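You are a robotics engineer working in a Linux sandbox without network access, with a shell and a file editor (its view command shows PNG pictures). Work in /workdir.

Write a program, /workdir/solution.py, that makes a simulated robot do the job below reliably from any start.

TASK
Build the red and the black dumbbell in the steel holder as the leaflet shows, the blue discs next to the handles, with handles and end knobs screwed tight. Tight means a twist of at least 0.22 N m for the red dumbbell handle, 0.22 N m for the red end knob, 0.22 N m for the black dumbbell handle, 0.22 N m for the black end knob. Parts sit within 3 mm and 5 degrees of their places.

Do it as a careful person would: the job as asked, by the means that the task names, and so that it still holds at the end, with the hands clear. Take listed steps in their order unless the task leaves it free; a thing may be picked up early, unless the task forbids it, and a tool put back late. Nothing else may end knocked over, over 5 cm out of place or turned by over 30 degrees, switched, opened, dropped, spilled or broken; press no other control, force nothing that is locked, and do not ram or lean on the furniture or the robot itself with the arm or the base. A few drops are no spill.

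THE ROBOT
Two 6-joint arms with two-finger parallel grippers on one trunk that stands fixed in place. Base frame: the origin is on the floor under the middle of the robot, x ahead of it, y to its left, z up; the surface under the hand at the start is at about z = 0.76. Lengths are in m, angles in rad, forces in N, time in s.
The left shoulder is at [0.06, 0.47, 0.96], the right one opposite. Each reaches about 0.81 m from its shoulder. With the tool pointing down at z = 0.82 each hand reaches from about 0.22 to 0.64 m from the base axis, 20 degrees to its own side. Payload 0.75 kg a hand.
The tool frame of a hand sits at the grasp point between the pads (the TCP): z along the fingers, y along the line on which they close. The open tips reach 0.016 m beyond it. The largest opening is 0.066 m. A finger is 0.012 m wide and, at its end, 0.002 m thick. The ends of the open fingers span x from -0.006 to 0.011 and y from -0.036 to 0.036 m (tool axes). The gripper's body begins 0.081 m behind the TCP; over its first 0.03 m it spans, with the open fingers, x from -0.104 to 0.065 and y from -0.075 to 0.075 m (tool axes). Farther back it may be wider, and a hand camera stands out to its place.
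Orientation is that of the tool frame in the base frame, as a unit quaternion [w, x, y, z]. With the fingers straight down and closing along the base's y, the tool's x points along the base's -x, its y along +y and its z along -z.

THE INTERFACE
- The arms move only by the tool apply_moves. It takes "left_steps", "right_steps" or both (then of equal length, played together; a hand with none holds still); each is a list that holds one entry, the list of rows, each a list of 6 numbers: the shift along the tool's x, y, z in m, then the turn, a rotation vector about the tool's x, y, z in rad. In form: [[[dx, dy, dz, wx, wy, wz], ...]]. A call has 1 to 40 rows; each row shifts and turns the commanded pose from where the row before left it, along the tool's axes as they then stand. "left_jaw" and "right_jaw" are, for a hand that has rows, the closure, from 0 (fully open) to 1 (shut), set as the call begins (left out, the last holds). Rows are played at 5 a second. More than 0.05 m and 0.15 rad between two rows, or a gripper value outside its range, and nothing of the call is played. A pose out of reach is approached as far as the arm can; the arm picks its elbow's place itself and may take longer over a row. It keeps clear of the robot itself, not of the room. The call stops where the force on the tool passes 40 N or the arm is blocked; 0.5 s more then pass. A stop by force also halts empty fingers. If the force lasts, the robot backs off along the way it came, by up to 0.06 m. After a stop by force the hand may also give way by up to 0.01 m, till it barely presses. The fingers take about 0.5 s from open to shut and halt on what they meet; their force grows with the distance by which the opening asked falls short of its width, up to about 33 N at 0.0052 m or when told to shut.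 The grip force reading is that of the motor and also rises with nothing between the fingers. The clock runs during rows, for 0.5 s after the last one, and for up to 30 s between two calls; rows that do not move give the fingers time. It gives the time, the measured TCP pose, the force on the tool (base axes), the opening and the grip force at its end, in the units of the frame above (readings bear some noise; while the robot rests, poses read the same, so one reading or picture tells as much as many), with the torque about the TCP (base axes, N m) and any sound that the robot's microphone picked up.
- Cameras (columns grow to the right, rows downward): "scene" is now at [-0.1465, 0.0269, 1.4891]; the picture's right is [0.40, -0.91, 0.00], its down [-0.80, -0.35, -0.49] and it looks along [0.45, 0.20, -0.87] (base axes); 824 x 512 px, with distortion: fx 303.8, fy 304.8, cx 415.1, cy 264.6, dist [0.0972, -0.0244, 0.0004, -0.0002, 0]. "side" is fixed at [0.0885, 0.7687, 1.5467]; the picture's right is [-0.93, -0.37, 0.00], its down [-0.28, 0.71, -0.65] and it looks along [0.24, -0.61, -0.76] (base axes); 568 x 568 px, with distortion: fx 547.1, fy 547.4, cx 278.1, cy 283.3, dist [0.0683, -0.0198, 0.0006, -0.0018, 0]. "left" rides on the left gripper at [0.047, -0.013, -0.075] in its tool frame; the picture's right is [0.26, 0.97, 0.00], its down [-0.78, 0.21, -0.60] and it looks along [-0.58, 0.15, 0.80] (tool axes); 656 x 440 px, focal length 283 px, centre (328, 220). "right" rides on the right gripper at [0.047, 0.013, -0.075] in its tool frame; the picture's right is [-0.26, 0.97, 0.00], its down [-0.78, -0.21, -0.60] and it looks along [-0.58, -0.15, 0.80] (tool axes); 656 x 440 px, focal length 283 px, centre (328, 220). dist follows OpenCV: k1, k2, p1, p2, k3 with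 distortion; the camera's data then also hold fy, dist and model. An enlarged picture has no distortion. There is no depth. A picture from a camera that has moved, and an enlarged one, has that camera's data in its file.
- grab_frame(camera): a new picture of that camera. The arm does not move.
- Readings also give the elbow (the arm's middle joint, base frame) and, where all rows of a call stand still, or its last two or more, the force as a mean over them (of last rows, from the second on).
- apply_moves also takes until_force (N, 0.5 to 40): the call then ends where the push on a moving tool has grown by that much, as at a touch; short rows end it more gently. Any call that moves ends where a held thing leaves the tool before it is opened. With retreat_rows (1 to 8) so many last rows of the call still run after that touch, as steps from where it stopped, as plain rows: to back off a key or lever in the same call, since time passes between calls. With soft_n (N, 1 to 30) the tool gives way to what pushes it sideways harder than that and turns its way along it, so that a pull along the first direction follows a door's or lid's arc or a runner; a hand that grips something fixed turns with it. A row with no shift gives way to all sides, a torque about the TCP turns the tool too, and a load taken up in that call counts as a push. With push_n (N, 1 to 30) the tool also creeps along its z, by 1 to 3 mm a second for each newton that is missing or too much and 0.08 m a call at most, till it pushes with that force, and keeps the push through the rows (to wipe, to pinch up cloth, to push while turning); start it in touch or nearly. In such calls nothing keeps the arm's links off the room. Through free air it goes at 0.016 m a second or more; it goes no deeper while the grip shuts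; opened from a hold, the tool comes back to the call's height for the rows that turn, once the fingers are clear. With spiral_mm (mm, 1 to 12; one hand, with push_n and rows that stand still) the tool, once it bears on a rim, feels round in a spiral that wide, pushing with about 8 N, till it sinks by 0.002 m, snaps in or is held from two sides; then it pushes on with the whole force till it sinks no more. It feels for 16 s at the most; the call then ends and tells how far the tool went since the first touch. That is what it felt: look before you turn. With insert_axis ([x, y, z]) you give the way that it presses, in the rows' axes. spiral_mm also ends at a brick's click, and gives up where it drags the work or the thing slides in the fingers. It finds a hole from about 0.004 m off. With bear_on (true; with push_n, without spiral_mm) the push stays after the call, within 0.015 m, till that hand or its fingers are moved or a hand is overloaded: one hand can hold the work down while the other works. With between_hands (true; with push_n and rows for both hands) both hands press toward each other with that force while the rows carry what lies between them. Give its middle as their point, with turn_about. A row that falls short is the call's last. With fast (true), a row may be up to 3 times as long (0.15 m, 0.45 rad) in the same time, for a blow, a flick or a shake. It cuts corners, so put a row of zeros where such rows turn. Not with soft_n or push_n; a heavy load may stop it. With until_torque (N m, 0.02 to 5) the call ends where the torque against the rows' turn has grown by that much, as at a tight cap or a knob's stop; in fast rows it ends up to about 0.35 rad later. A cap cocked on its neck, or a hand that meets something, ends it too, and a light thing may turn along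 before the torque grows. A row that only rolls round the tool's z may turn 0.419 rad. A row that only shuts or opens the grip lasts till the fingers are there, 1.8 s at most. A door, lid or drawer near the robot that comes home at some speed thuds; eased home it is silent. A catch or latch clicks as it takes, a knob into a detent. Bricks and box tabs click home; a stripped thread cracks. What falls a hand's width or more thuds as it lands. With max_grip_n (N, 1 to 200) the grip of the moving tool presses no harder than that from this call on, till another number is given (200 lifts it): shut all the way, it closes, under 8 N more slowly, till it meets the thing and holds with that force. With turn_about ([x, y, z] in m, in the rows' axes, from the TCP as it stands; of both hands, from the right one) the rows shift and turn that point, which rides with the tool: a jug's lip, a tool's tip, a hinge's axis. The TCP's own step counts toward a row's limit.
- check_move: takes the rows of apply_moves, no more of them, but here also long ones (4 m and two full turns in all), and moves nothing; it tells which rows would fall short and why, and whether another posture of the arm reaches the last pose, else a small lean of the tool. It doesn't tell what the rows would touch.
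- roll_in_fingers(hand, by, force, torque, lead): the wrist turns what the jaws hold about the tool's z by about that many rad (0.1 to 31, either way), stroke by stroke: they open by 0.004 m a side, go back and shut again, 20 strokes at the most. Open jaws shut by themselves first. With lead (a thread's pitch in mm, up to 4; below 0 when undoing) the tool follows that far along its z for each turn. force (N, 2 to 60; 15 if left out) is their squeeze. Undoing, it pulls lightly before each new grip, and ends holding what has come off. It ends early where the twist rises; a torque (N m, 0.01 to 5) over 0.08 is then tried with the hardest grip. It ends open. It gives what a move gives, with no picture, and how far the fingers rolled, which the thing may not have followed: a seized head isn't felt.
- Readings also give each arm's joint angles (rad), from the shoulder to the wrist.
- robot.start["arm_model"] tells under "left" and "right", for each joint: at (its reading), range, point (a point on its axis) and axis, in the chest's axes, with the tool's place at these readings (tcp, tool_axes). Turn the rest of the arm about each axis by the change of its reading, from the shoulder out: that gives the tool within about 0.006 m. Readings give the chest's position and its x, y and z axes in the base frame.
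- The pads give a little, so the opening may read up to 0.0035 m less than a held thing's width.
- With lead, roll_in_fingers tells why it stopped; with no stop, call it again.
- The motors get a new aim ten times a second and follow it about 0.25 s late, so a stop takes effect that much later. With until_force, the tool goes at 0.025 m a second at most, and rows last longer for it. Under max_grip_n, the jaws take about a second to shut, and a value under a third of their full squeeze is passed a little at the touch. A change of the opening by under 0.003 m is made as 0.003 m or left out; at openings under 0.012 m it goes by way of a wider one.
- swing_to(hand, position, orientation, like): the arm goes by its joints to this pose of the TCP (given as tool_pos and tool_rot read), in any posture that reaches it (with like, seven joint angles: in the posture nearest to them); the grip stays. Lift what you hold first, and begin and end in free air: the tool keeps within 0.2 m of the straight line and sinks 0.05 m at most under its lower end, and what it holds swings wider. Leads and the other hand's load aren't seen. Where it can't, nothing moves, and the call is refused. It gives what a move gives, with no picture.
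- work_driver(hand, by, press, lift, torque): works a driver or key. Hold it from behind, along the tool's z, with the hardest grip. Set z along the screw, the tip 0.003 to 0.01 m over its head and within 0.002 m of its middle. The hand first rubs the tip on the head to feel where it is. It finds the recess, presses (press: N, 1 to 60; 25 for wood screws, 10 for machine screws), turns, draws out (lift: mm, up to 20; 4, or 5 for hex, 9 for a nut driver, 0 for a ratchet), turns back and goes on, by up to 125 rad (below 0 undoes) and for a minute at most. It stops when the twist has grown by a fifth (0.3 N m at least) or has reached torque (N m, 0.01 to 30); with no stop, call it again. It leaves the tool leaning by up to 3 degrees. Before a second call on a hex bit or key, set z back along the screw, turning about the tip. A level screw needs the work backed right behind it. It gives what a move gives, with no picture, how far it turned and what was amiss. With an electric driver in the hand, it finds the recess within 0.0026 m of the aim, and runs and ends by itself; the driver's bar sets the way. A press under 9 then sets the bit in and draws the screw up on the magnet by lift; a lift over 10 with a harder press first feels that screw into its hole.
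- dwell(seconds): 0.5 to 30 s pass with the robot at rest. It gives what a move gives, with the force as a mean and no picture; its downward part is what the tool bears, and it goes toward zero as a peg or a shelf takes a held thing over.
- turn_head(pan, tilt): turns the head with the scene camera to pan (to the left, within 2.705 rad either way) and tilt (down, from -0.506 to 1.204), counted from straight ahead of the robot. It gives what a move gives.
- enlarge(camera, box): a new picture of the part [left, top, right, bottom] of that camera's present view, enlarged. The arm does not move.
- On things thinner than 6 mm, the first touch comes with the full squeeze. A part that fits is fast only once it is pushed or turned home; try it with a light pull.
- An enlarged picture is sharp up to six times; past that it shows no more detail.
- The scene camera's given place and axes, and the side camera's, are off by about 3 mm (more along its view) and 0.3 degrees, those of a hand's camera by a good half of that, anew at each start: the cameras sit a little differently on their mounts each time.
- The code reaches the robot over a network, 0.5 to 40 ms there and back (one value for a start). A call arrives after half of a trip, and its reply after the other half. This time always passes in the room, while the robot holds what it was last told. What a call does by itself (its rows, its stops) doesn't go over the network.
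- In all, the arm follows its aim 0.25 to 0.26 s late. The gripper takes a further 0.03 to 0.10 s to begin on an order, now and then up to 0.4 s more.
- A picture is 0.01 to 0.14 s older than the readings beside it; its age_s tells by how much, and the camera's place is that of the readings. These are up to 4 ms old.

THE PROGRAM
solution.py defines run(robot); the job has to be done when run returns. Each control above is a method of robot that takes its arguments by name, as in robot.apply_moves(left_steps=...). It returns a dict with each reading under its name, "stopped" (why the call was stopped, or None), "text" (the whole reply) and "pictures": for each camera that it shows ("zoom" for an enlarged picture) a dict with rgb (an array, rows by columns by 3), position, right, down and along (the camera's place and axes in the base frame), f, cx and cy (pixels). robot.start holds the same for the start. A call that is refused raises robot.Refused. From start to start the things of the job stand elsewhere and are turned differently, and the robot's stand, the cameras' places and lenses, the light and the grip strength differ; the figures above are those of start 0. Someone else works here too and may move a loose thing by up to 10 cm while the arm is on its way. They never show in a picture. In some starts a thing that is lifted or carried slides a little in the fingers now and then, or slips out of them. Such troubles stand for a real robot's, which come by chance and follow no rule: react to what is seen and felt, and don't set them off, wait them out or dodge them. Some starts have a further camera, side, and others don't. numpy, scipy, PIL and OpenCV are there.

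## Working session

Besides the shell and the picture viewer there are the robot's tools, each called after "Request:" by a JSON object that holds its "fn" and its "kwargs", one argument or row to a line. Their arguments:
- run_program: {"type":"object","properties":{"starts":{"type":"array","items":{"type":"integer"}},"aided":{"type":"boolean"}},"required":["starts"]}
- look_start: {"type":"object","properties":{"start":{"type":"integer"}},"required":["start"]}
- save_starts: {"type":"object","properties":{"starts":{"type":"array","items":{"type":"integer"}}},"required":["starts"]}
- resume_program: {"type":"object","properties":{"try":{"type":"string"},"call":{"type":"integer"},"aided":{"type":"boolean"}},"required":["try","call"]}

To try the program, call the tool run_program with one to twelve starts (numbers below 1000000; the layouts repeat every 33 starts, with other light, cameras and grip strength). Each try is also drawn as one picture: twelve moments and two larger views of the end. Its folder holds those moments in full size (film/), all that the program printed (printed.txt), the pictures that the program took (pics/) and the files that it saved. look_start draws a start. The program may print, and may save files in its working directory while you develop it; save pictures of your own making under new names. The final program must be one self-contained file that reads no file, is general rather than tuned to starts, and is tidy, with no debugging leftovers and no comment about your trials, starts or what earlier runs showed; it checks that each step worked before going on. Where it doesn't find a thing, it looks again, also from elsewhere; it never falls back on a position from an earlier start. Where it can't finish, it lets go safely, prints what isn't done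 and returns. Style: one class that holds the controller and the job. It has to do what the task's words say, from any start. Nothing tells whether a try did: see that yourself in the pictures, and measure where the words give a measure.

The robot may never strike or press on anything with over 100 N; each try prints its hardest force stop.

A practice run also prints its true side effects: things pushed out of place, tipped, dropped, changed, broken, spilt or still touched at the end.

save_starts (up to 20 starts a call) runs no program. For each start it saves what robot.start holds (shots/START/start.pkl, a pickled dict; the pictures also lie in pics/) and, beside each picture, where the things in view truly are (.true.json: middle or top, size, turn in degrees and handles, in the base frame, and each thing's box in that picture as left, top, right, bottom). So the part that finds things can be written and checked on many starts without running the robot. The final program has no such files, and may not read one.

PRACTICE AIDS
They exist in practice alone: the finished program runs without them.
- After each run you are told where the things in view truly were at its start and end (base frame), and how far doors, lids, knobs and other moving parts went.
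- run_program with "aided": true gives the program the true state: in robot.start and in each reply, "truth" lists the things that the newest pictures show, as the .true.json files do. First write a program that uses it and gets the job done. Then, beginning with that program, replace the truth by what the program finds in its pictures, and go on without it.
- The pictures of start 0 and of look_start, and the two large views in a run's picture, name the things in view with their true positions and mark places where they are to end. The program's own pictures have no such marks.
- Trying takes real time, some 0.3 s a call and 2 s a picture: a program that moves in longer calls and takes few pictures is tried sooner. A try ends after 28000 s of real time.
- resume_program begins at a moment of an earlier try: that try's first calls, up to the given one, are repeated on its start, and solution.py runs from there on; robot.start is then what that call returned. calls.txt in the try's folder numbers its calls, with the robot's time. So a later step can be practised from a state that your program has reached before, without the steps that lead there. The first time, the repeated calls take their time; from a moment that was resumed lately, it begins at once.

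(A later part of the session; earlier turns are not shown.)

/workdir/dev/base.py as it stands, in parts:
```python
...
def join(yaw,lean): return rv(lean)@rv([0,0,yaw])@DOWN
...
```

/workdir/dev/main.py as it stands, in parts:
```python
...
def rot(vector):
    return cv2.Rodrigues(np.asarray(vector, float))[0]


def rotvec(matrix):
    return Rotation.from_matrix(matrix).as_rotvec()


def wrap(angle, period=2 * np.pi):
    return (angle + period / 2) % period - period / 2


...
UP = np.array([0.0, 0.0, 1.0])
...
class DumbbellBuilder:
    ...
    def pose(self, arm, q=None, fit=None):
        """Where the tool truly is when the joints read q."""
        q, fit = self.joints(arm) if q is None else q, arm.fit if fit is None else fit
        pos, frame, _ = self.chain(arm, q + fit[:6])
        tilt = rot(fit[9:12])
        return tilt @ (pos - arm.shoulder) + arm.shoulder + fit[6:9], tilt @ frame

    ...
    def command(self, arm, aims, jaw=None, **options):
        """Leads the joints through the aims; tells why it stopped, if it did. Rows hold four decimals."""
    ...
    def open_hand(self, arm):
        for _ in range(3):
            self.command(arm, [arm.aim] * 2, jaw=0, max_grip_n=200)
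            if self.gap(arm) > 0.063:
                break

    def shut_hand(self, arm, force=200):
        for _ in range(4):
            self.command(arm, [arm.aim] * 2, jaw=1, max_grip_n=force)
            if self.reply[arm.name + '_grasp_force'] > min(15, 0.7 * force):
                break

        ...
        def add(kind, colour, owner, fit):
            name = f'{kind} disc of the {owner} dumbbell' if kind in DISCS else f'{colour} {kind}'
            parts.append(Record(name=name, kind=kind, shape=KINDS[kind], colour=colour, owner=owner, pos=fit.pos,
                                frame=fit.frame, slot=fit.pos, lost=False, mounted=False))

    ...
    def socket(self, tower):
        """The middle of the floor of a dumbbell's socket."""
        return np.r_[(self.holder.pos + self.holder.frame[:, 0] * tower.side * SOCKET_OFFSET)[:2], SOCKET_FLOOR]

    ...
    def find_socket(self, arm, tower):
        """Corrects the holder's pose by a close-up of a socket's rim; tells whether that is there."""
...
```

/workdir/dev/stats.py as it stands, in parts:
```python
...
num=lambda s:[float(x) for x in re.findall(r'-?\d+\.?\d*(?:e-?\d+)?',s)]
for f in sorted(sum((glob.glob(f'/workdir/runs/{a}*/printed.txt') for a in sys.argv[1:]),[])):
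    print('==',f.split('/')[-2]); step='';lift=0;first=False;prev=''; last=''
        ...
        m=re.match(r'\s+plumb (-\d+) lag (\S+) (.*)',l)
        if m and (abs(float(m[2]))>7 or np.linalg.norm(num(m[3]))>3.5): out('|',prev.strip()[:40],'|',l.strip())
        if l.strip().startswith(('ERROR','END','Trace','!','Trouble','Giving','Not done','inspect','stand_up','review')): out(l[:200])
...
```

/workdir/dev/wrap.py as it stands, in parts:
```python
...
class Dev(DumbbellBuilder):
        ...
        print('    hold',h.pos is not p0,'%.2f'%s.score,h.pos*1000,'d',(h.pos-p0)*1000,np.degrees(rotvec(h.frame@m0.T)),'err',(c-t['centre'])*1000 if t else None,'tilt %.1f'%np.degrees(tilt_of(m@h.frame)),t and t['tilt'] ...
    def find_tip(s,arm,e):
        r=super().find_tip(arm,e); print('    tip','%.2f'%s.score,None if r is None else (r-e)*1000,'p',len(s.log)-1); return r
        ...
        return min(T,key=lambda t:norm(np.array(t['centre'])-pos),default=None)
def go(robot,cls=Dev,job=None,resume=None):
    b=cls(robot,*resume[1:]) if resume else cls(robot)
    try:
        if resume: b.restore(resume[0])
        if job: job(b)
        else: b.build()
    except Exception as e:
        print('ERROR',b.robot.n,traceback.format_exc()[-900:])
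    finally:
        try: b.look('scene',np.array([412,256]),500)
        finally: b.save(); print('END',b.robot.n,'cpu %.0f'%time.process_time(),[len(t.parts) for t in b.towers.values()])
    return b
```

```bash
cd /workdir; cp dev/main.py dev/main_v4.py; python3 - <<'E'
s=open('dev/wrap.py').read()
s=s.replace("""def go(robot,cls=Dev,job=None,resume=None):
""","""def go(robot,cls=Dev,job=None,resume=None):
    import contextlib
    with open('dev.txt','w') as f, contextlib.redirect_stdout(f): b=go2(robot,cls,job,resume)
    L=[l.strip()[:60] for l in open('dev.txt') if l.startswith(('END','ERROR','Giving','Trouble'))]; print(len(L),'lines;',' | '.join(L[-2:]))
def go2(robot,cls=Dev,job=None,resume=None):
""")
s=s.replace("""    def find_tip(s,arm,e):""","""    def find_socket(s,arm,t):
        p=s.socket(t); r=super().find_socket(arm,t); print('    socket',r,'%.2f'%s.score,(s.socket(t)-p)*1000,'p',len(s.log)-1); return r
    def find_tip(s,arm,e):""")
open('dev/wrap.py','w').write(s)
s=open('dev/stats.py').read().replace('printed.txt','dev.txt').replace("abs(float(m[2]))>7 or np.linalg.norm(num(m[3]))>3.5","(abs(float(m[2]))>7 and 'align' in prev) or np.linalg.norm(num(m[3]))>5")
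open('dev/stats.py','w').write(s)
E
cat > dev/stress.py <<'E'
from wrap import *
class Stress(Dev):
    rate=.07; undo=True
    def __init__(s,robot):
        super().__init__(robot); st=robot.start; s.rng=np.random.default_rng(int(abs(st['left_tool_pos'][0]*1e4+st['right_tool_pos'][1]*1e5)+time.time())); s.fuse=None; s.tested=set(); s.busy=False
    def hold_of(s,arm,part,*a):
        s.fuse=s.rng.uniform(0,1)**2*70 if s.rng.uniform()<s.rate else None; return super().hold_of(arm,part,*a)
    def follow(s,arm,poses,**k):
        poses=list(poses)
        if arm.held and s.fuse is not None and sys._getframe(1).f_code.co_name in('travel','glide','plumb'):
            if s.fuse<len(poses):
                n=int(s.fuse)+1; s.fuse=None; super().follow(arm,poses[:n]); p,m=s.pose(arm); print('!drop',arm.held.part.name,(p+m@arm.held.pos)*1000,'p',len(s.log))
                s.command(arm,[arm.aim]*4,jaw=0); s.command(arm,[arm.aim]*4,jaw=1); arm.held.gap=1; s.command(arm,[arm.aim])
            s.fuse-=len(poses)
        return super().follow(arm,poses,**k)
    def withdraw(s,arm,part):
        if s.undo and sys._getframe(1).f_code.co_name=='screw' and part.name not in s.tested:
            s.tested.add(part.name); s.shut_hand(arm); p,m=s.pose(arm); c=np.r_[part.pos[:2],p[2]]; T=[]
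            for a in np.arange(1,17)*.02:
                R=rot(UP*a); s.follow(arm,[(c+R@(p-c),R@m)]*2); T.append((np.degrees(rotvec(s.pose(arm)[1]@m.T)[2]),s.reply[arm.name+'_torque'][2]))
            print('!undo',part.name,' '.join('%.0f:%.2f'%t for t in T)); s.open_hand(arm); s.again=True
        return super().withdraw(arm,part)
    def mount(s,part,tower):
        s.again=False; super().mount(part,tower)
        if s.again: tower.parts.pop(); super().mount(part,tower)
E
cat > solution.py <<'E'
import sys; sys.path.insert(0,'/workdir/dev')
from stress import *
def run(robot): go(robot,Stress)
E
python3 -c "import solution"
```

```text
(no output)
```

Request:
{"fn": "run_program", "kwargs": {
  "starts": [31,13,24,3,7,8,14,21,27,30,32,16],
  "aided": true
}}

```text
start 31: the program ran to its end; ended at 2877 s after 1230 calls; force stops 0; side effects: box was pushed out of place; picture: runs/031_start31/film.png
truly, at the start (base frame, m): steel dumbbell holder middle [0.412, 0.189, 0.77], turned 168.0 degrees; red dumbbell end middle [0.494, 0.499, 0.809], turned -90.0 degrees; small weight disc middle [0.334, 0.588, 0.771], turned -90.0 degrees; middle weight disc middle [0.415, -0.065, 0.773], turned -90.0 degrees; large weight disc middle [0.414, 0.411, 0.774], turned -90.0 degrees; large weight disc middle [0.335, 0.023, 0.774], turned -90.0 degrees; middle weight disc middle [0.335, -0.153, 0.773], turned -90.0 degrees; small weight disc middle [0.334, 0.5, 0.771], turned -90.0 degrees; black dumbbell end middle [0.495, -0.065, 0.809], turned -90.0 degrees; small weight disc middle [0.415, -0.153, 0.771], turned -90.0 degrees; middle weight disc middle [0.414, 0.499, 0.773], turned -90.0 degrees; large weight disc middle [0.334, 0.412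, 0.774], turned -90.0 degrees; large weight disc middle [0.335, -0.065, 0.774], turned -90.0 degrees; middle weight disc middle [0.414, 0.587, 0.773], turned -90.0 degrees; small weight disc middle [0.415, 0.023, 0.771], turned -90.0 degrees; red dumbbell handle middle [0.494, 0.587, 0.86], turned -90.0 degrees
truly, at the end (base frame, m): steel dumbbell holder middle [0.412, 0.189, 0.77], turned 168.0 degrees; red dumbbell end middle [0.355, 0.202, 0.817], turned -75.0 degrees; small weight disc middle [0.355, 0.202, 0.801], turned -160.0 degrees; middle weight disc middle [0.469, 0.177, 1.0], turned -56.0 degrees; large weight disc middle [0.355, 0.202, 0.837], turned -126.0 degrees; large weight disc middle [0.469, 0.177, 0.981], turned -68.0 degrees; middle weight disc middle [0.468, 0.177, 0.818], turned -58.0 degrees; small weight disc middle [0.356, 0.202, 1.016], turned -143.0 degrees; black dumbbell end middle [0.469, 0.177, 0.817], turned -15.0 degrees; small weight disc middle [0.469, 0.177, 1.016], turned -49.0 degrees; middle weight disc middle [0.355, 0.202, 0.818], turned -110.0 degrees; large weight disc middle [0.356, 0.202, 0.981], turned -125.0 degrees; large weight disc middle [0.468, 0.177, 0.837], turned -81.0 degrees; middle weight disc middle [0.356, 0.202, 1.0], turned -154.0 degrees; small weight disc middle [0.469, 0.177, 0.801], turned -92.0 degrees; red dumbbell handle middle [0.355, 0.202, 0.943], turned -163.0 degrees
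3 lines; Trouble: the black knob slipped out of the left hand. | END 1230 cpu 111 [9, 9]

start 13: the program ran to its end; ended at 2722 s after 1160 calls; force stops 0; side effects: none; picture: runs/031_start13/film.png
truly, at the start (base frame, m): steel dumbbell holder middle [0.381, 0.216, 0.77], turned -75.0 degrees; red dumbbell end middle [0.495, 0.485, 0.809], turned -90.0 degrees; small weight disc middle [0.335, 0.573, 0.771], turned -90.0 degrees; middle weight disc middle [0.415, -0.065, 0.773], turned -90.0 degrees; large weight disc middle [0.415, 0.397, 0.774], turned -90.0 degrees; large weight disc middle [0.335, 0.023, 0.774], turned -90.0 degrees; middle weight disc middle [0.335, -0.153, 0.773], turned -90.0 degrees; small weight disc middle [0.335, 0.485, 0.771], turned -90.0 degrees; black dumbbell end middle [0.495, -0.065, 0.809], turned -90.0 degrees; small weight disc middle [0.415, -0.153, 0.771], turned -90.0 degrees; middle weight disc middle [0.415, 0.485, 0.773], turned -90.0 degrees; large weight disc middle [0.335, 0.397, 0.774], turned -90.0 degrees; large weight disc middle [0.335, -0.065, 0.774], turned -90.0 degrees; middle weight disc middle [0.415, 0.573, 0.773], turned -90.0 degrees; small weight disc middle [0.415, 0.023, 0.771], turned -90.0 degrees; red dumbbell handle middle [0.495, 0.573, 0.86], turned -90.0 degrees
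truly, at the end (base frame, m): steel dumbbell holder middle [0.381, 0.216, 0.77], turned -75.0 degrees; red dumbbell end middle [0.366, 0.272, 0.817], turned -18.0 degrees; small weight disc middle [0.365, 0.272, 0.801], turned -146.0 degrees; middle weight disc middle [0.397, 0.16, 1.0], turned -74.0 degrees; large weight disc middle [0.365, 0.272, 0.837], turned -114.0 degrees; large weight disc middle [0.397, 0.16, 0.981], turned -74.0 degrees; middle weight disc middle [0.397, 0.16, 0.818], turned -66.0 degrees; small weight disc middle [0.366, 0.272, 1.016], turned -117.0 degrees; black dumbbell end middle [0.396, 0.16, 0.817], turned -18.0 degrees; small weight disc middle [0.397, 0.16, 1.016], turned -54.0 degrees; middle weight disc middle [0.365, 0.272, 0.818], turned -98.0 degrees; large weight disc middle [0.366, 0.272, 0.981], turned -107.0 degrees; large weight disc middle [0.396, 0.16, 0.837], turned -88.0 degrees; middle weight disc middle [0.366, 0.272, 1.0], turned -137.0 degrees; small weight disc middle [0.396, 0.16, 0.801], turned -98.0 degrees; red dumbbell handle middle [0.366, 0.272, 0.943], turned -173.0 degrees
4 lines; Trouble: the yellow disc of the red dumbbell slipped out of  | END 1160 cpu 101 [9, 9]

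start 24: the program ran to its end; ended at 2635 s after 1136 calls; force stops 0; side effects: none; picture: runs/031_start24/film.png
truly, at the start (base frame, m): steel dumbbell holder middle [0.378, 0.146, 0.77], turned -27.0 degrees; red dumbbell end middle [0.445, 0.451, 0.809], turned -87.0 degrees; small weight disc middle [0.281, 0.531, 0.771], turned -87.0 degrees; middle weight disc middle [0.365, -0.115, 0.773], turned -90.0 degrees; large weight disc middle [0.369, 0.359, 0.774], turned -87.0 degrees; large weight disc middle [0.285, -0.027, 0.774], turned -90.0 degrees; middle weight disc middle [0.285, -0.203, 0.773], turned -90.0 degrees; small weight disc middle [0.285, 0.443, 0.771], turned -87.0 degrees; black dumbbell end middle [0.447, -0.133, 0.809], turned 52.0 degrees; small weight disc middle [0.365, -0.203, 0.771], turned -90.0 degrees; middle weight disc middle [0.365, 0.447, 0.773], turned -87.0 degrees; large weight disc middle [0.289, 0.355, 0.774], turned -87.0 degrees; large weight disc middle [0.285, -0.115, 0.774], turned -90.0 degrees; middle weight disc middle [0.361, 0.535, 0.773], turned -87.0 degrees; small weight disc middle [0.365, -0.027, 0.771], turned -90.0 degrees; red dumbbell handle middle [0.441, 0.539, 0.86], turned -87.0 degrees
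truly, at the end (base frame, m): steel dumbbell holder middle [0.378, 0.146, 0.77], turned -27.0 degrees; red dumbbell end middle [0.327, 0.172, 0.817], turned -29.0 degrees; small weight disc middle [0.327, 0.172, 0.801], turned -153.0 degrees; middle weight disc middle [0.43, 0.12, 1.0], turned -55.0 degrees; large weight disc middle [0.327, 0.172, 0.837], turned -119.0 degrees; large weight disc middle [0.43, 0.12, 0.981], turned -67.0 degrees; middle weight disc middle [0.43, 0.12, 0.818], turned -58.0 degrees; small weight disc middle [0.327, 0.172, 1.016], turned -124.0 degrees; black dumbbell end middle [0.43, 0.12, 0.817], turned 31.0 degrees; small weight disc middle [0.43, 0.12, 1.016], turned -44.0 degrees; middle weight disc middle [0.326, 0.173, 0.818], turned -119.0 degrees; large weight disc middle [0.327, 0.173, 0.981], turned -110.0 degrees; large weight disc middle [0.43, 0.121, 0.837], turned -69.0 degrees; middle weight disc middle [0.326, 0.172, 1.0], turned -153.0 degrees; small weight disc middle [0.43, 0.121, 0.801], turned -95.0 degrees; red dumbbell handle middle [0.327, 0.172, 0.943], turned -161.0 degrees
3 lines; Trouble: the black knob slipped out of the right hand. | END 1136 cpu 87 [9, 9]

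start 3: the program ran to its end; ended at 2691 s after 1144 calls; force stops 0; side effects: none; picture: runs/031_start3/film.png
truly, at the start (base frame, m): steel dumbbell holder middle [0.438, 0.164, 0.77], turned 40.0 degrees; red dumbbell end middle [0.494, 0.459, 0.809], turned -93.0 degrees; small weight disc middle [0.339, 0.555, 0.771], turned -93.0 degrees; middle weight disc middle [0.415, -0.115, 0.773], turned -90.0 degrees; large weight disc middle [0.41, 0.375, 0.774], turned -93.0 degrees; large weight disc middle [0.335, -0.027, 0.774], turned -90.0 degrees; middle weight disc middle [0.335, -0.203, 0.773], turned -90.0 degrees; small weight disc middle [0.334, 0.467, 0.771], turned -93.0 degrees; black dumbbell end middle [0.495, -0.115, 0.809], turned -90.0 degrees; small weight disc middle [0.415, -0.203, 0.771], turned -90.0 degrees; middle weight disc middle [0.414, 0.463, 0.773], turned -93.0 degrees; large weight disc middle [0.33, 0.379, 0.774], turned -93.0 degrees; large weight disc middle [0.335, -0.115, 0.774], turned -90.0 degrees; middle weight disc middle [0.419, 0.551, 0.773], turned -93.0 degrees; small weight disc middle [0.415, -0.027, 0.771], turned -90.0 degrees; red dumbbell handle middle [0.499, 0.547, 0.86], turned -93.0 degrees
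truly, at the end (base frame, m): steel dumbbell holder middle [0.438, 0.164, 0.77], turned 40.0 degrees; red dumbbell end middle [0.482, 0.201, 0.817], turned -23.0 degrees; small weight disc middle [0.482, 0.202, 0.801], turned -143.0 degrees; middle weight disc middle [0.394, 0.127, 1.0], turned -145.0 degrees; large weight disc middle [0.483, 0.202, 0.837], turned -113.0 degrees; large weight disc middle [0.394, 0.127, 0.981], turned -75.0 degrees; middle weight disc middle [0.393, 0.127, 0.818], turned -63.0 degrees; small weight disc middle [0.483, 0.201, 1.016], turned -124.0 degrees; black dumbbell end middle [0.394, 0.127, 0.817], turned -83.0 degrees; small weight disc middle [0.394, 0.127, 1.016], turned -123.0 degrees; middle weight disc middle [0.483, 0.202, 0.818], turned -96.0 degrees; large weight disc middle [0.483, 0.202, 0.981], turned -111.0 degrees; large weight disc middle [0.394, 0.127, 0.837], turned -72.0 degrees; middle weight disc middle [0.483, 0.202, 1.0], turned -134.0 degrees; small weight disc middle [0.393, 0.127, 0.801], turned -100.0 degrees; red dumbbell handle middle [0.482, 0.201, 0.943], turned -152.0 degrees
2 lines; Trouble: the black handle slipped out of the left hand. | END 1144 cpu 83 [9, 9]

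start 7: the program ran to its end; ended at 2890 s after 1237 calls; force stops 0; side effects: box lid was pushed out of place; box was pushed out of place; picture: runs/031_start7/film.png
truly, at the start (base frame, m): steel dumbbell holder middle [0.409, 0.153, 0.77], turned -98.0 degrees; red dumbbell end middle [0.445, 0.435, 0.809], turned -90.0 degrees; small weight disc middle [0.285, 0.523, 0.771], turned -90.0 degrees; middle weight disc middle [0.365, -0.115, 0.773], turned -90.0 degrees; large weight disc middle [0.365, 0.347, 0.774], turned -90.0 degrees; large weight disc middle [0.285, -0.027, 0.774], turned -90.0 degrees; middle weight disc middle [0.285, -0.203, 0.773], turned -90.0 degrees; small weight disc middle [0.285, 0.435, 0.771], turned -90.0 degrees; black dumbbell end middle [0.445, -0.115, 0.809], turned -90.0 degrees; small weight disc middle [0.365, -0.203, 0.771], turned -90.0 degrees; middle weight disc middle [0.365, 0.435, 0.773], turned -90.0 degrees; large weight disc middle [0.285, 0.347, 0.774], turned -90.0 degrees; large weight disc middle [0.285, -0.115, 0.774], turned -90.0 degrees; middle weight disc middle [0.365, 0.523, 0.773], turned -90.0 degrees; small weight disc middle [0.365, -0.027, 0.771], turned -90.0 degrees; red dumbbell handle middle [0.445, 0.523, 0.86], turned -90.0 degrees
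truly, at the end (base frame, m): steel dumbbell holder middle [0.409, 0.153, 0.77], turned -98.0 degrees; red dumbbell end middle [0.417, 0.21, 0.817], turned -41.0 degrees; small weight disc middle [0.418, 0.21, 0.801], turned -142.0 degrees; middle weight disc middle [0.4, 0.096, 1.0], turned -174.0 degrees; large weight disc middle [0.417, 0.211, 0.837], turned -107.0 degrees; large weight disc middle [0.4, 0.096, 0.981], turned -77.0 degrees; middle weight disc middle [0.401, 0.096, 0.818], turned 81.0 degrees; small weight disc middle [0.417, 0.21, 1.016], turned -115.0 degrees; black dumbbell end middle [0.401, 0.096, 0.817], turned -101.0 degrees; small weight disc middle [0.4, 0.096, 1.016], turned -165.0 degrees; middle weight disc middle [0.417, 0.211, 0.818], turned -92.0 degrees; large weight disc middle [0.417, 0.211, 0.981], turned -99.0 degrees; large weight disc middle [0.4, 0.095, 0.837], turned -87.0 degrees; middle weight disc middle [0.417, 0.21, 1.0], turned -142.0 degrees; small weight disc middle [0.4, 0.096, 0.801], turned -111.0 degrees; red dumbbell handle middle [0.417, 0.21, 0.943], turned -149.0 degrees
3 lines; Trouble: the green disc of the black dumbbell is not on its  | END 1237 cpu 124 [9, 9]

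start 8: the program ran to its end; ended at 2694 s after 1177 calls; force stops 1, the hardest at 45 N; side effects: none; picture: runs/031_start8/film.png
truly, at the start (base frame, m): steel dumbbell holder middle [0.365, 0.155, 0.77], turned 137.0 degrees; red dumbbell end middle [0.443, 0.429, 0.809], turned -90.0 degrees; small weight disc middle [0.282, 0.516, 0.771], turned -90.0 degrees; middle weight disc middle [0.365, -0.115, 0.773], turned -90.0 degrees; large weight disc middle [0.363, 0.34, 0.774], turned -90.0 degrees; large weight disc middle [0.285, -0.027, 0.774], turned -90.0 degrees; middle weight disc middle [0.285, -0.203, 0.773], turned -90.0 degrees; small weight disc middle [0.283, 0.428, 0.771], turned -90.0 degrees; black dumbbell end middle [0.445, -0.115, 0.809], turned -90.0 degrees; small weight disc middle [0.365, -0.203, 0.771], turned -90.0 degrees; middle weight disc middle [0.363, 0.428, 0.773], turned -90.0 degrees; large weight disc middle [0.283, 0.34, 0.774], turned -90.0 degrees; large weight disc middle [0.285, -0.115, 0.774], turned -90.0 degrees; middle weight disc middle [0.362, 0.516, 0.773], turned -90.0 degrees; small weight disc middle [0.365, -0.027, 0.771], turned -90.0 degrees; red dumbbell handle middle [0.442, 0.517, 0.86], turned -90.0 degrees
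truly, at the end (base frame, m): steel dumbbell holder middle [0.365, 0.155, 0.77], turned 137.0 degrees; red dumbbell end middle [0.323, 0.195, 0.817], turned -46.0 degrees; small weight disc middle [0.323, 0.195, 0.801], turned -152.0 degrees; middle weight disc middle [0.407, 0.115, 1.0], turned -125.0 degrees; large weight disc middle [0.323, 0.195, 0.837], turned -115.0 degrees; large weight disc middle [0.407, 0.116, 0.981], turned -71.0 degrees; middle weight disc middle [0.407, 0.116, 0.818], turned -62.0 degrees; small weight disc middle [0.323, 0.195, 1.016], turned -130.0 degrees; black dumbbell end middle [0.407, 0.115, 0.817], turned -106.0 degrees; small weight disc middle [0.407, 0.115, 1.016], turned -121.0 degrees; middle weight disc middle [0.323, 0.195, 0.818], turned -116.0 degrees; large weight disc middle [0.323, 0.195, 0.981], turned -126.0 degrees; large weight disc middle [0.408, 0.115, 0.837], turned -87.0 degrees; middle weight disc middle [0.323, 0.195, 1.0], turned -156.0 degrees; small weight disc middle [0.407, 0.116, 0.801], turned -105.0 degrees; red dumbbell handle middle [0.323, 0.195, 0.943], turned -166.0 degrees
6 lines; Trouble: the left arm was stopped: stopped in row 3 (left ha | END 1177 cpu 105 [9, 9]

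start 14: the program ran to its end; ended at 2507 s after 1053 calls; force stops 0; side effects: none; picture: runs/031_start14/film.png
truly, at the start (base frame, m): steel dumbbell holder middle [0.375, 0.164, 0.77], turned 53.0 degrees; red dumbbell end middle [0.445, 0.435, 0.809], turned -90.0 degrees; small weight disc middle [0.285, 0.523, 0.771], turned -90.0 degrees; middle weight disc middle [0.365, -0.115, 0.773], turned -90.0 degrees; large weight disc middle [0.365, 0.347, 0.774], turned -90.0 degrees; large weight disc middle [0.285, -0.027, 0.774], turned -90.0 degrees; middle weight disc middle [0.285, -0.203, 0.773], turned -90.0 degrees; small weight disc middle [0.285, 0.435, 0.771], turned -90.0 degrees; black dumbbell end middle [0.445, -0.115, 0.809], turned -90.0 degrees; small weight disc middle [0.365, -0.203, 0.771], turned -90.0 degrees; middle weight disc middle [0.365, 0.435, 0.773], turned -90.0 degrees; large weight disc middle [0.285, 0.347, 0.774], turned -90.0 degrees; large weight disc middle [0.285, -0.115, 0.774], turned -90.0 degrees; middle weight disc middle [0.365, 0.523, 0.773], turned -90.0 degrees; small weight disc middle [0.365, -0.027, 0.771], turned -90.0 degrees; red dumbbell handle middle [0.445, 0.523, 0.86], turned -90.0 degrees
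truly, at the end (base frame, m): steel dumbbell holder middle [0.375, 0.164, 0.77], turned 53.0 degrees; red dumbbell end middle [0.41, 0.21, 0.817], turned -10.0 degrees; small weight disc middle [0.41, 0.21, 0.801], turned -141.0 degrees; middle weight disc middle [0.341, 0.117, 1.0], turned -148.0 degrees; large weight disc middle [0.41, 0.21, 0.837], turned -111.0 degrees; large weight disc middle [0.34, 0.117, 0.981], turned -78.0 degrees; middle weight disc middle [0.341, 0.117, 0.818], turned -65.0 degrees; small weight disc middle [0.41, 0.21, 1.016], turned -114.0 degrees; black dumbbell end middle [0.341, 0.117, 0.817], turned -130.0 degrees; small weight disc middle [0.341, 0.117, 1.016], turned -124.0 degrees; middle weight disc middle [0.41, 0.211, 0.818], turned -109.0 degrees; large weight disc middle [0.41, 0.21, 0.981], turned -94.0 degrees; large weight disc middle [0.341, 0.117, 0.837], turned -77.0 degrees; middle weight disc middle [0.41, 0.21, 1.0], turned -134.0 degrees; small weight disc middle [0.34, 0.117, 0.801], turned -102.0 degrees; red dumbbell handle middle [0.41, 0.21, 0.943], turned -148.0 degrees
1 lines; END 1053 cpu 78 [9, 9]

start 21: the program ran to its end; ended at 2525 s after 1068 calls; force stops 0; side effects: none; picture: runs/031_start21/film.png
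truly, at the start (base frame, m): steel dumbbell holder middle [0.403, 0.233, 0.77], turned -105.0 degrees; red dumbbell end middle [0.495, 0.519, 0.809], turned -90.0 degrees; small weight disc middle [0.335, 0.608, 0.771], turned -90.0 degrees; middle weight disc middle [0.415, -0.065, 0.773], turned -90.0 degrees; large weight disc middle [0.415, 0.432, 0.774], turned -90.0 degrees; large weight disc middle [0.335, 0.023, 0.774], turned -90.0 degrees; middle weight disc middle [0.335, -0.153, 0.773], turned -90.0 degrees; small weight disc middle [0.335, 0.52, 0.771], turned -90.0 degrees; black dumbbell end middle [0.495, -0.065, 0.809], turned -90.0 degrees; small weight disc middle [0.415, -0.153, 0.771], turned -90.0 degrees; middle weight disc middle [0.415, 0.52, 0.773], turned -90.0 degrees; large weight disc middle [0.335, 0.432, 0.774], turned -90.0 degrees; large weight disc middle [0.335, -0.065, 0.774], turned -90.0 degrees; middle weight disc middle [0.415, 0.608, 0.773], turned -90.0 degrees; small weight disc middle [0.415, 0.023, 0.771], turned -90.0 degrees; red dumbbell handle middle [0.495, 0.607, 0.86], turned -90.0 degrees
truly, at the end (base frame, m): steel dumbbell holder middle [0.403, 0.233, 0.77], turned -105.0 degrees; red dumbbell end middle [0.419, 0.289, 0.817], turned -48.0 degrees; small weight disc middle [0.419, 0.289, 0.801], turned -133.0 degrees; middle weight disc middle [0.388, 0.177, 1.0], turned -64.0 degrees; large weight disc middle [0.419, 0.289, 0.837], turned -112.0 degrees; large weight disc middle [0.388, 0.177, 0.981], turned -75.0 degrees; middle weight disc middle [0.388, 0.177, 0.818], turned -64.0 degrees; small weight disc middle [0.419, 0.288, 1.016], turned -127.0 degrees; black dumbbell end middle [0.388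, 0.177, 0.817], turned 12.0 degrees; small weight disc middle [0.389, 0.177, 1.016], turned -58.0 degrees; middle weight disc middle [0.419, 0.289, 0.818], turned -84.0 degrees; large weight disc middle [0.419, 0.289, 0.981], turned -108.0 degrees; large weight disc middle [0.388, 0.177, 0.837], turned -86.0 degrees; middle weight disc middle [0.419, 0.289, 1.0], turned -138.0 degrees; small weight disc middle [0.388, 0.177, 0.801], turned -96.0 degrees; red dumbbell handle middle [0.419, 0.289, 0.943], turned -152.0 degrees
2 lines; Trouble: the blue disc of the black dumbbell slipped out of  | END 1068 cpu 81 [9, 9]

start 27: the program ran to its end; ended at 3302 s after 1383 calls; force stops 0; side effects: none; picture: runs/031_start27/film.png
truly, at the start (base frame, m): steel dumbbell holder middle [0.44, 0.147, 0.77], turned -29.0 degrees; red dumbbell end middle [0.495, 0.421, 0.809], turned -91.0 degrees; small weight disc middle [0.336, 0.512, 0.771], turned -91.0 degrees; middle weight disc middle [0.415, -0.115, 0.773], turned -90.0 degrees; large weight disc middle [0.413, 0.335, 0.774], turned -91.0 degrees; large weight disc middle [0.335, -0.027, 0.774], turned -90.0 degrees; middle weight disc middle [0.335, -0.203, 0.773], turned -90.0 degrees; small weight disc middle [0.335, 0.424, 0.771], turned -91.0 degrees; black dumbbell end middle [0.495, -0.115, 0.809], turned -90.0 degrees; small weight disc middle [0.415, -0.203, 0.771], turned -90.0 degrees; middle weight disc middle [0.415, 0.423, 0.773], turned -91.0 degrees; large weight disc middle [0.333, 0.336, 0.774], turned -91.0 degrees; large weight disc middle [0.335, -0.115, 0.774], turned -90.0 degrees; middle weight disc middle [0.416, 0.511, 0.773], turned -91.0 degrees; small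 weight disc middle [0.415, -0.027, 0.771], turned -90.0 degrees; red dumbbell handle middle [0.496, 0.509, 0.86], turned -91.0 degrees
truly, at the end (base frame, m): steel dumbbell holder middle [0.44, 0.147, 0.77], turned -29.0 degrees; red dumbbell end middle [0.389, 0.175, 0.817], turned -32.0 degrees; small weight disc middle [0.389, 0.174, 0.801], turned -147.0 degrees; middle weight disc middle [0.491, 0.119, 1.0], turned -56.0 degrees; large weight disc middle [0.389, 0.175, 0.837], turned -115.0 degrees; large weight disc middle [0.491, 0.119, 0.981], turned -64.0 degrees; middle weight disc middle [0.491, 0.119, 0.818], turned -57.0 degrees; small weight disc middle [0.389, 0.174, 1.016], turned -124.0 degrees; black dumbbell end middle [0.491, 0.119, 0.817], turned -92.0 degrees; small weight disc middle [0.492, 0.119, 1.016], turned -52.0 degrees; middle weight disc middle [0.389, 0.175, 0.818], turned -113.0 degrees; large weight disc middle [0.389, 0.175, 0.981], turned -108.0 degrees; large weight disc middle [0.491, 0.12, 0.837], turned -66.0 degrees; middle weight disc middle [0.389, 0.174, 1.0], turned -142.0 degrees; small weight disc middle [0.492, 0.119, 0.801], turned -94.0 degrees; red dumbbell handle middle [0.389, 0.175, 0.943], turned -155.0 degrees
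4 lines; Trouble: the left hand did not get hold of the black knob. | END 1383 cpu 120 [9, 9]

start 30: the program ran to its end; ended at 429 s after 166 calls; force stops 0; side effects: none; picture: runs/031_start30/film.png
truly, at the start (base frame, m): steel dumbbell holder middle [0.37, -0.126, 0.77], turned 150.0 degrees; red dumbbell end middle [0.445, 0.135, 0.809], turned -90.0 degrees; small weight disc middle [0.285, 0.223, 0.771], turned -90.0 degrees; middle weight disc middle [0.365, -0.415, 0.773], turned -90.0 degrees; large weight disc middle [0.365, 0.047, 0.774], turned -90.0 degrees; large weight disc middle [0.285, -0.327, 0.774], turned -90.0 degrees; middle weight disc middle [0.285, -0.503, 0.773], turned -90.0 degrees; small weight disc middle [0.285, 0.135, 0.771], turned -90.0 degrees; black dumbbell end middle [0.458, -0.407, 0.809], turned 106.0 degrees; small weight disc middle [0.365, -0.503, 0.771], turned -90.0 degrees; middle weight disc middle [0.365, 0.135, 0.773], turned -90.0 degrees; large weight disc middle [0.285, 0.047, 0.774], turned -90.0 degrees; large weight disc middle [0.285, -0.415, 0.774], turned -90.0 degrees; middle weight disc middle [0.365, 0.223, 0.773], turned -90.0 degrees; small weight disc middle [0.365, -0.327, 0.771], turned -90.0 degrees; red dumbbell handle middle [0.445, 0.223, 0.86], turned -90.0 degrees
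truly, at the end (base frame, m): steel dumbbell holder middle [0.369, -0.125, 0.77], turned 150.0 degrees; red dumbbell end middle [0.312, -0.048, 0.781], turned 138.0 degrees; small weight disc middle [0.285, 0.223, 0.771], turned -90.0 degrees; middle weight disc middle [0.365, -0.415, 0.773], turned -90.0 degrees; large weight disc middle [0.365, 0.047, 0.774], turned -90.0 degrees; large weight disc middle [0.285, -0.327, 0.774], turned -90.0 degrees; middle weight disc middle [0.285, -0.503, 0.773], turned -90.0 degrees; small weight disc middle [0.285, 0.135, 0.771], turned -90.0 degrees; black dumbbell end middle [0.458, -0.407, 0.809], turned 106.0 degrees; small weight disc middle [0.365, -0.503, 0.771], turned -90.0 degrees; middle weight disc middle [0.365, 0.135, 0.773], turned -90.0 degrees; large weight disc middle [0.287, 0.049, 0.774], turned -88.0 degrees; large weight disc middle [0.285, -0.415, 0.774], turned -90.0 degrees; middle weight disc middle [0.365, 0.223, 0.773], turned -90.0 degrees; small weight disc middle [0.365, -0.327, 0.771], turned -90.0 degrees; red dumbbell handle middle [0.446, 0.224, 0.86], turned -90.0 degrees
9 lines; Giving up: the right hand did not get hold of the red end. | END 166 cpu 60 [0, 0]

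start 32: the program ran to its end; ended at 2750 s after 1148 calls; force stops 0; side effects: none; picture: runs/031_start32/film.png
truly, at the start (base frame, m): steel dumbbell holder middle [0.352, 0.172, 0.77], turned 144.0 degrees; red dumbbell end middle [0.442, 0.458, 0.809], turned -95.0 degrees; small weight disc middle [0.291, 0.559, 0.771], turned -95.0 degrees; middle weight disc middle [0.365, -0.115, 0.773], turned -90.0 degrees; large weight disc middle [0.355, 0.377, 0.774], turned -95.0 degrees; large weight disc middle [0.285, -0.027, 0.774], turned -90.0 degrees; middle weight disc middle [0.285, -0.203, 0.773], turned -90.0 degrees; small weight disc middle [0.283, 0.472, 0.771], turned -95.0 degrees; black dumbbell end middle [0.439, -0.133, 0.809], turned 139.0 degrees; small weight disc middle [0.365, -0.203, 0.771], turned -90.0 degrees; middle weight disc middle [0.363, 0.465, 0.773], turned -95.0 degrees; large weight disc middle [0.275, 0.384, 0.774], turned -95.0 degrees; large weight disc middle [0.285, -0.115, 0.774], turned -90.0 degrees; middle weight disc middle [0.37, 0.553, 0.773], turned -95.0 degrees; small weight disc middle [0.365, -0.027, 0.771], turned -90.0 degrees; red dumbbell handle middle [0.45, 0.546, 0.86], turned -95.0 degrees
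truly, at the end (base frame, m): steel dumbbell holder middle [0.352, 0.172, 0.77], turned 144.0 degrees; red dumbbell end middle [0.305, 0.207, 0.817], turned -39.0 degrees; small weight disc middle [0.306, 0.207, 0.801], turned -168.0 degrees; middle weight disc middle [0.399, 0.138, 1.0], turned -123.0 degrees; large weight disc middle [0.306, 0.207, 0.837], turned -127.0 degrees; large weight disc middle [0.399, 0.138, 0.981], turned -70.0 degrees; middle weight disc middle [0.399, 0.138, 0.818], turned -56.0 degrees; small weight disc middle [0.305, 0.206, 1.016], turned -145.0 degrees; black dumbbell end middle [0.399, 0.138, 0.817], turned 141.0 degrees; small weight disc middle [0.399, 0.138, 1.016], turned -99.0 degrees; middle weight disc middle [0.306, 0.207, 0.818], turned -114.0 degrees; large weight disc middle [0.305, 0.207, 0.981], turned -121.0 degrees; large weight disc middle [0.398, 0.138, 0.837], turned -69.0 degrees; middle weight disc middle [0.305, 0.207, 1.0], turned -156.0 degrees; small weight disc middle [0.399, 0.138, 0.801], turned -139.0 degrees; red dumbbell handle middle [0.305, 0.207, 0.943], turned -167.0 degrees
3 lines; Trouble: the yellow disc of the red dumbbell slipped out of  | END 1148 cpu 98 [9, 9]

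start 16: the program ran to its end; ended at 1135 s after 534 calls; force stops 0; side effects: none; picture: runs/031_start16/film.png
truly, at the start (base frame, m): steel dumbbell holder middle [0.415, 0.135, 0.77], turned 9.0 degrees; red dumbbell end middle [0.445, 0.435, 0.809], turned -90.0 degrees; small weight disc middle [0.285, 0.523, 0.771], turned -90.0 degrees; middle weight disc middle [0.363, -0.135, 0.773], turned -94.0 degrees; large weight disc middle [0.365, 0.347, 0.774], turned -90.0 degrees; large weight disc middle [0.289, -0.041, 0.774], turned -94.0 degrees; middle weight disc middle [0.277, -0.217, 0.773], turned -94.0 degrees; small weight disc middle [0.285, 0.435, 0.771], turned -90.0 degrees; black dumbbell end middle [0.442, -0.132, 0.809], turned 79.0 degrees; small weight disc middle [0.357, -0.222, 0.771], turned -94.0 degrees; middle weight disc middle [0.365, 0.435, 0.773], turned -90.0 degrees; large weight disc middle [0.285, 0.347, 0.774], turned -90.0 degrees; large weight disc middle [0.283, -0.129, 0.774], turned -94.0 degrees; middle weight disc middle [0.365, 0.523, 0.773], turned -90.0 degrees; small weight disc middle [0.369, -0.047, 0.771], turned -94.0 degrees; red dumbbell handle middle [0.445, 0.523, 0.86], turned -90.0 degrees
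truly, at the end (base frame, m): steel dumbbell holder middle [0.415, 0.135, 0.77], turned 9.0 degrees; red dumbbell end middle [0.472, 0.145, 0.817], turned -51.0 degrees; small weight disc middle [0.472, 0.145, 0.801], turned -171.0 degrees; middle weight disc middle [0.363, -0.135, 0.773], turned -94.0 degrees; large weight disc middle [0.472, 0.145, 0.837], turned -120.0 degrees; large weight disc middle [0.289, -0.042, 0.774], turned -94.0 degrees; middle weight disc middle [0.358, 0.127, 0.818], turned -65.0 degrees; small weight disc middle [0.285, 0.435, 0.771], turned -90.0 degrees; black dumbbell end middle [0.358, 0.126, 0.817], turned 69.0 degrees; small weight disc middle [0.357, -0.223, 0.771], turned -94.0 degrees; middle weight disc middle [0.472, 0.145, 0.818], turned -120.0 degrees; large weight disc middle [0.285, 0.347, 0.774], turned -90.0 degrees; large weight disc middle [0.359, 0.126, 0.837], turned -76.0 degrees; middle weight disc middle [0.365, 0.523, 0.773], turned -90.0 degrees; small weight disc middle [0.359, 0.126, 0.801], turned -101.0 degrees; red dumbbell handle middle [0.379, 0.233, 0.856], turned -13.0 degrees
10 lines; Giving up: the top of the rod is not where it was. | END 534 cpu 103 [4, 4]
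```

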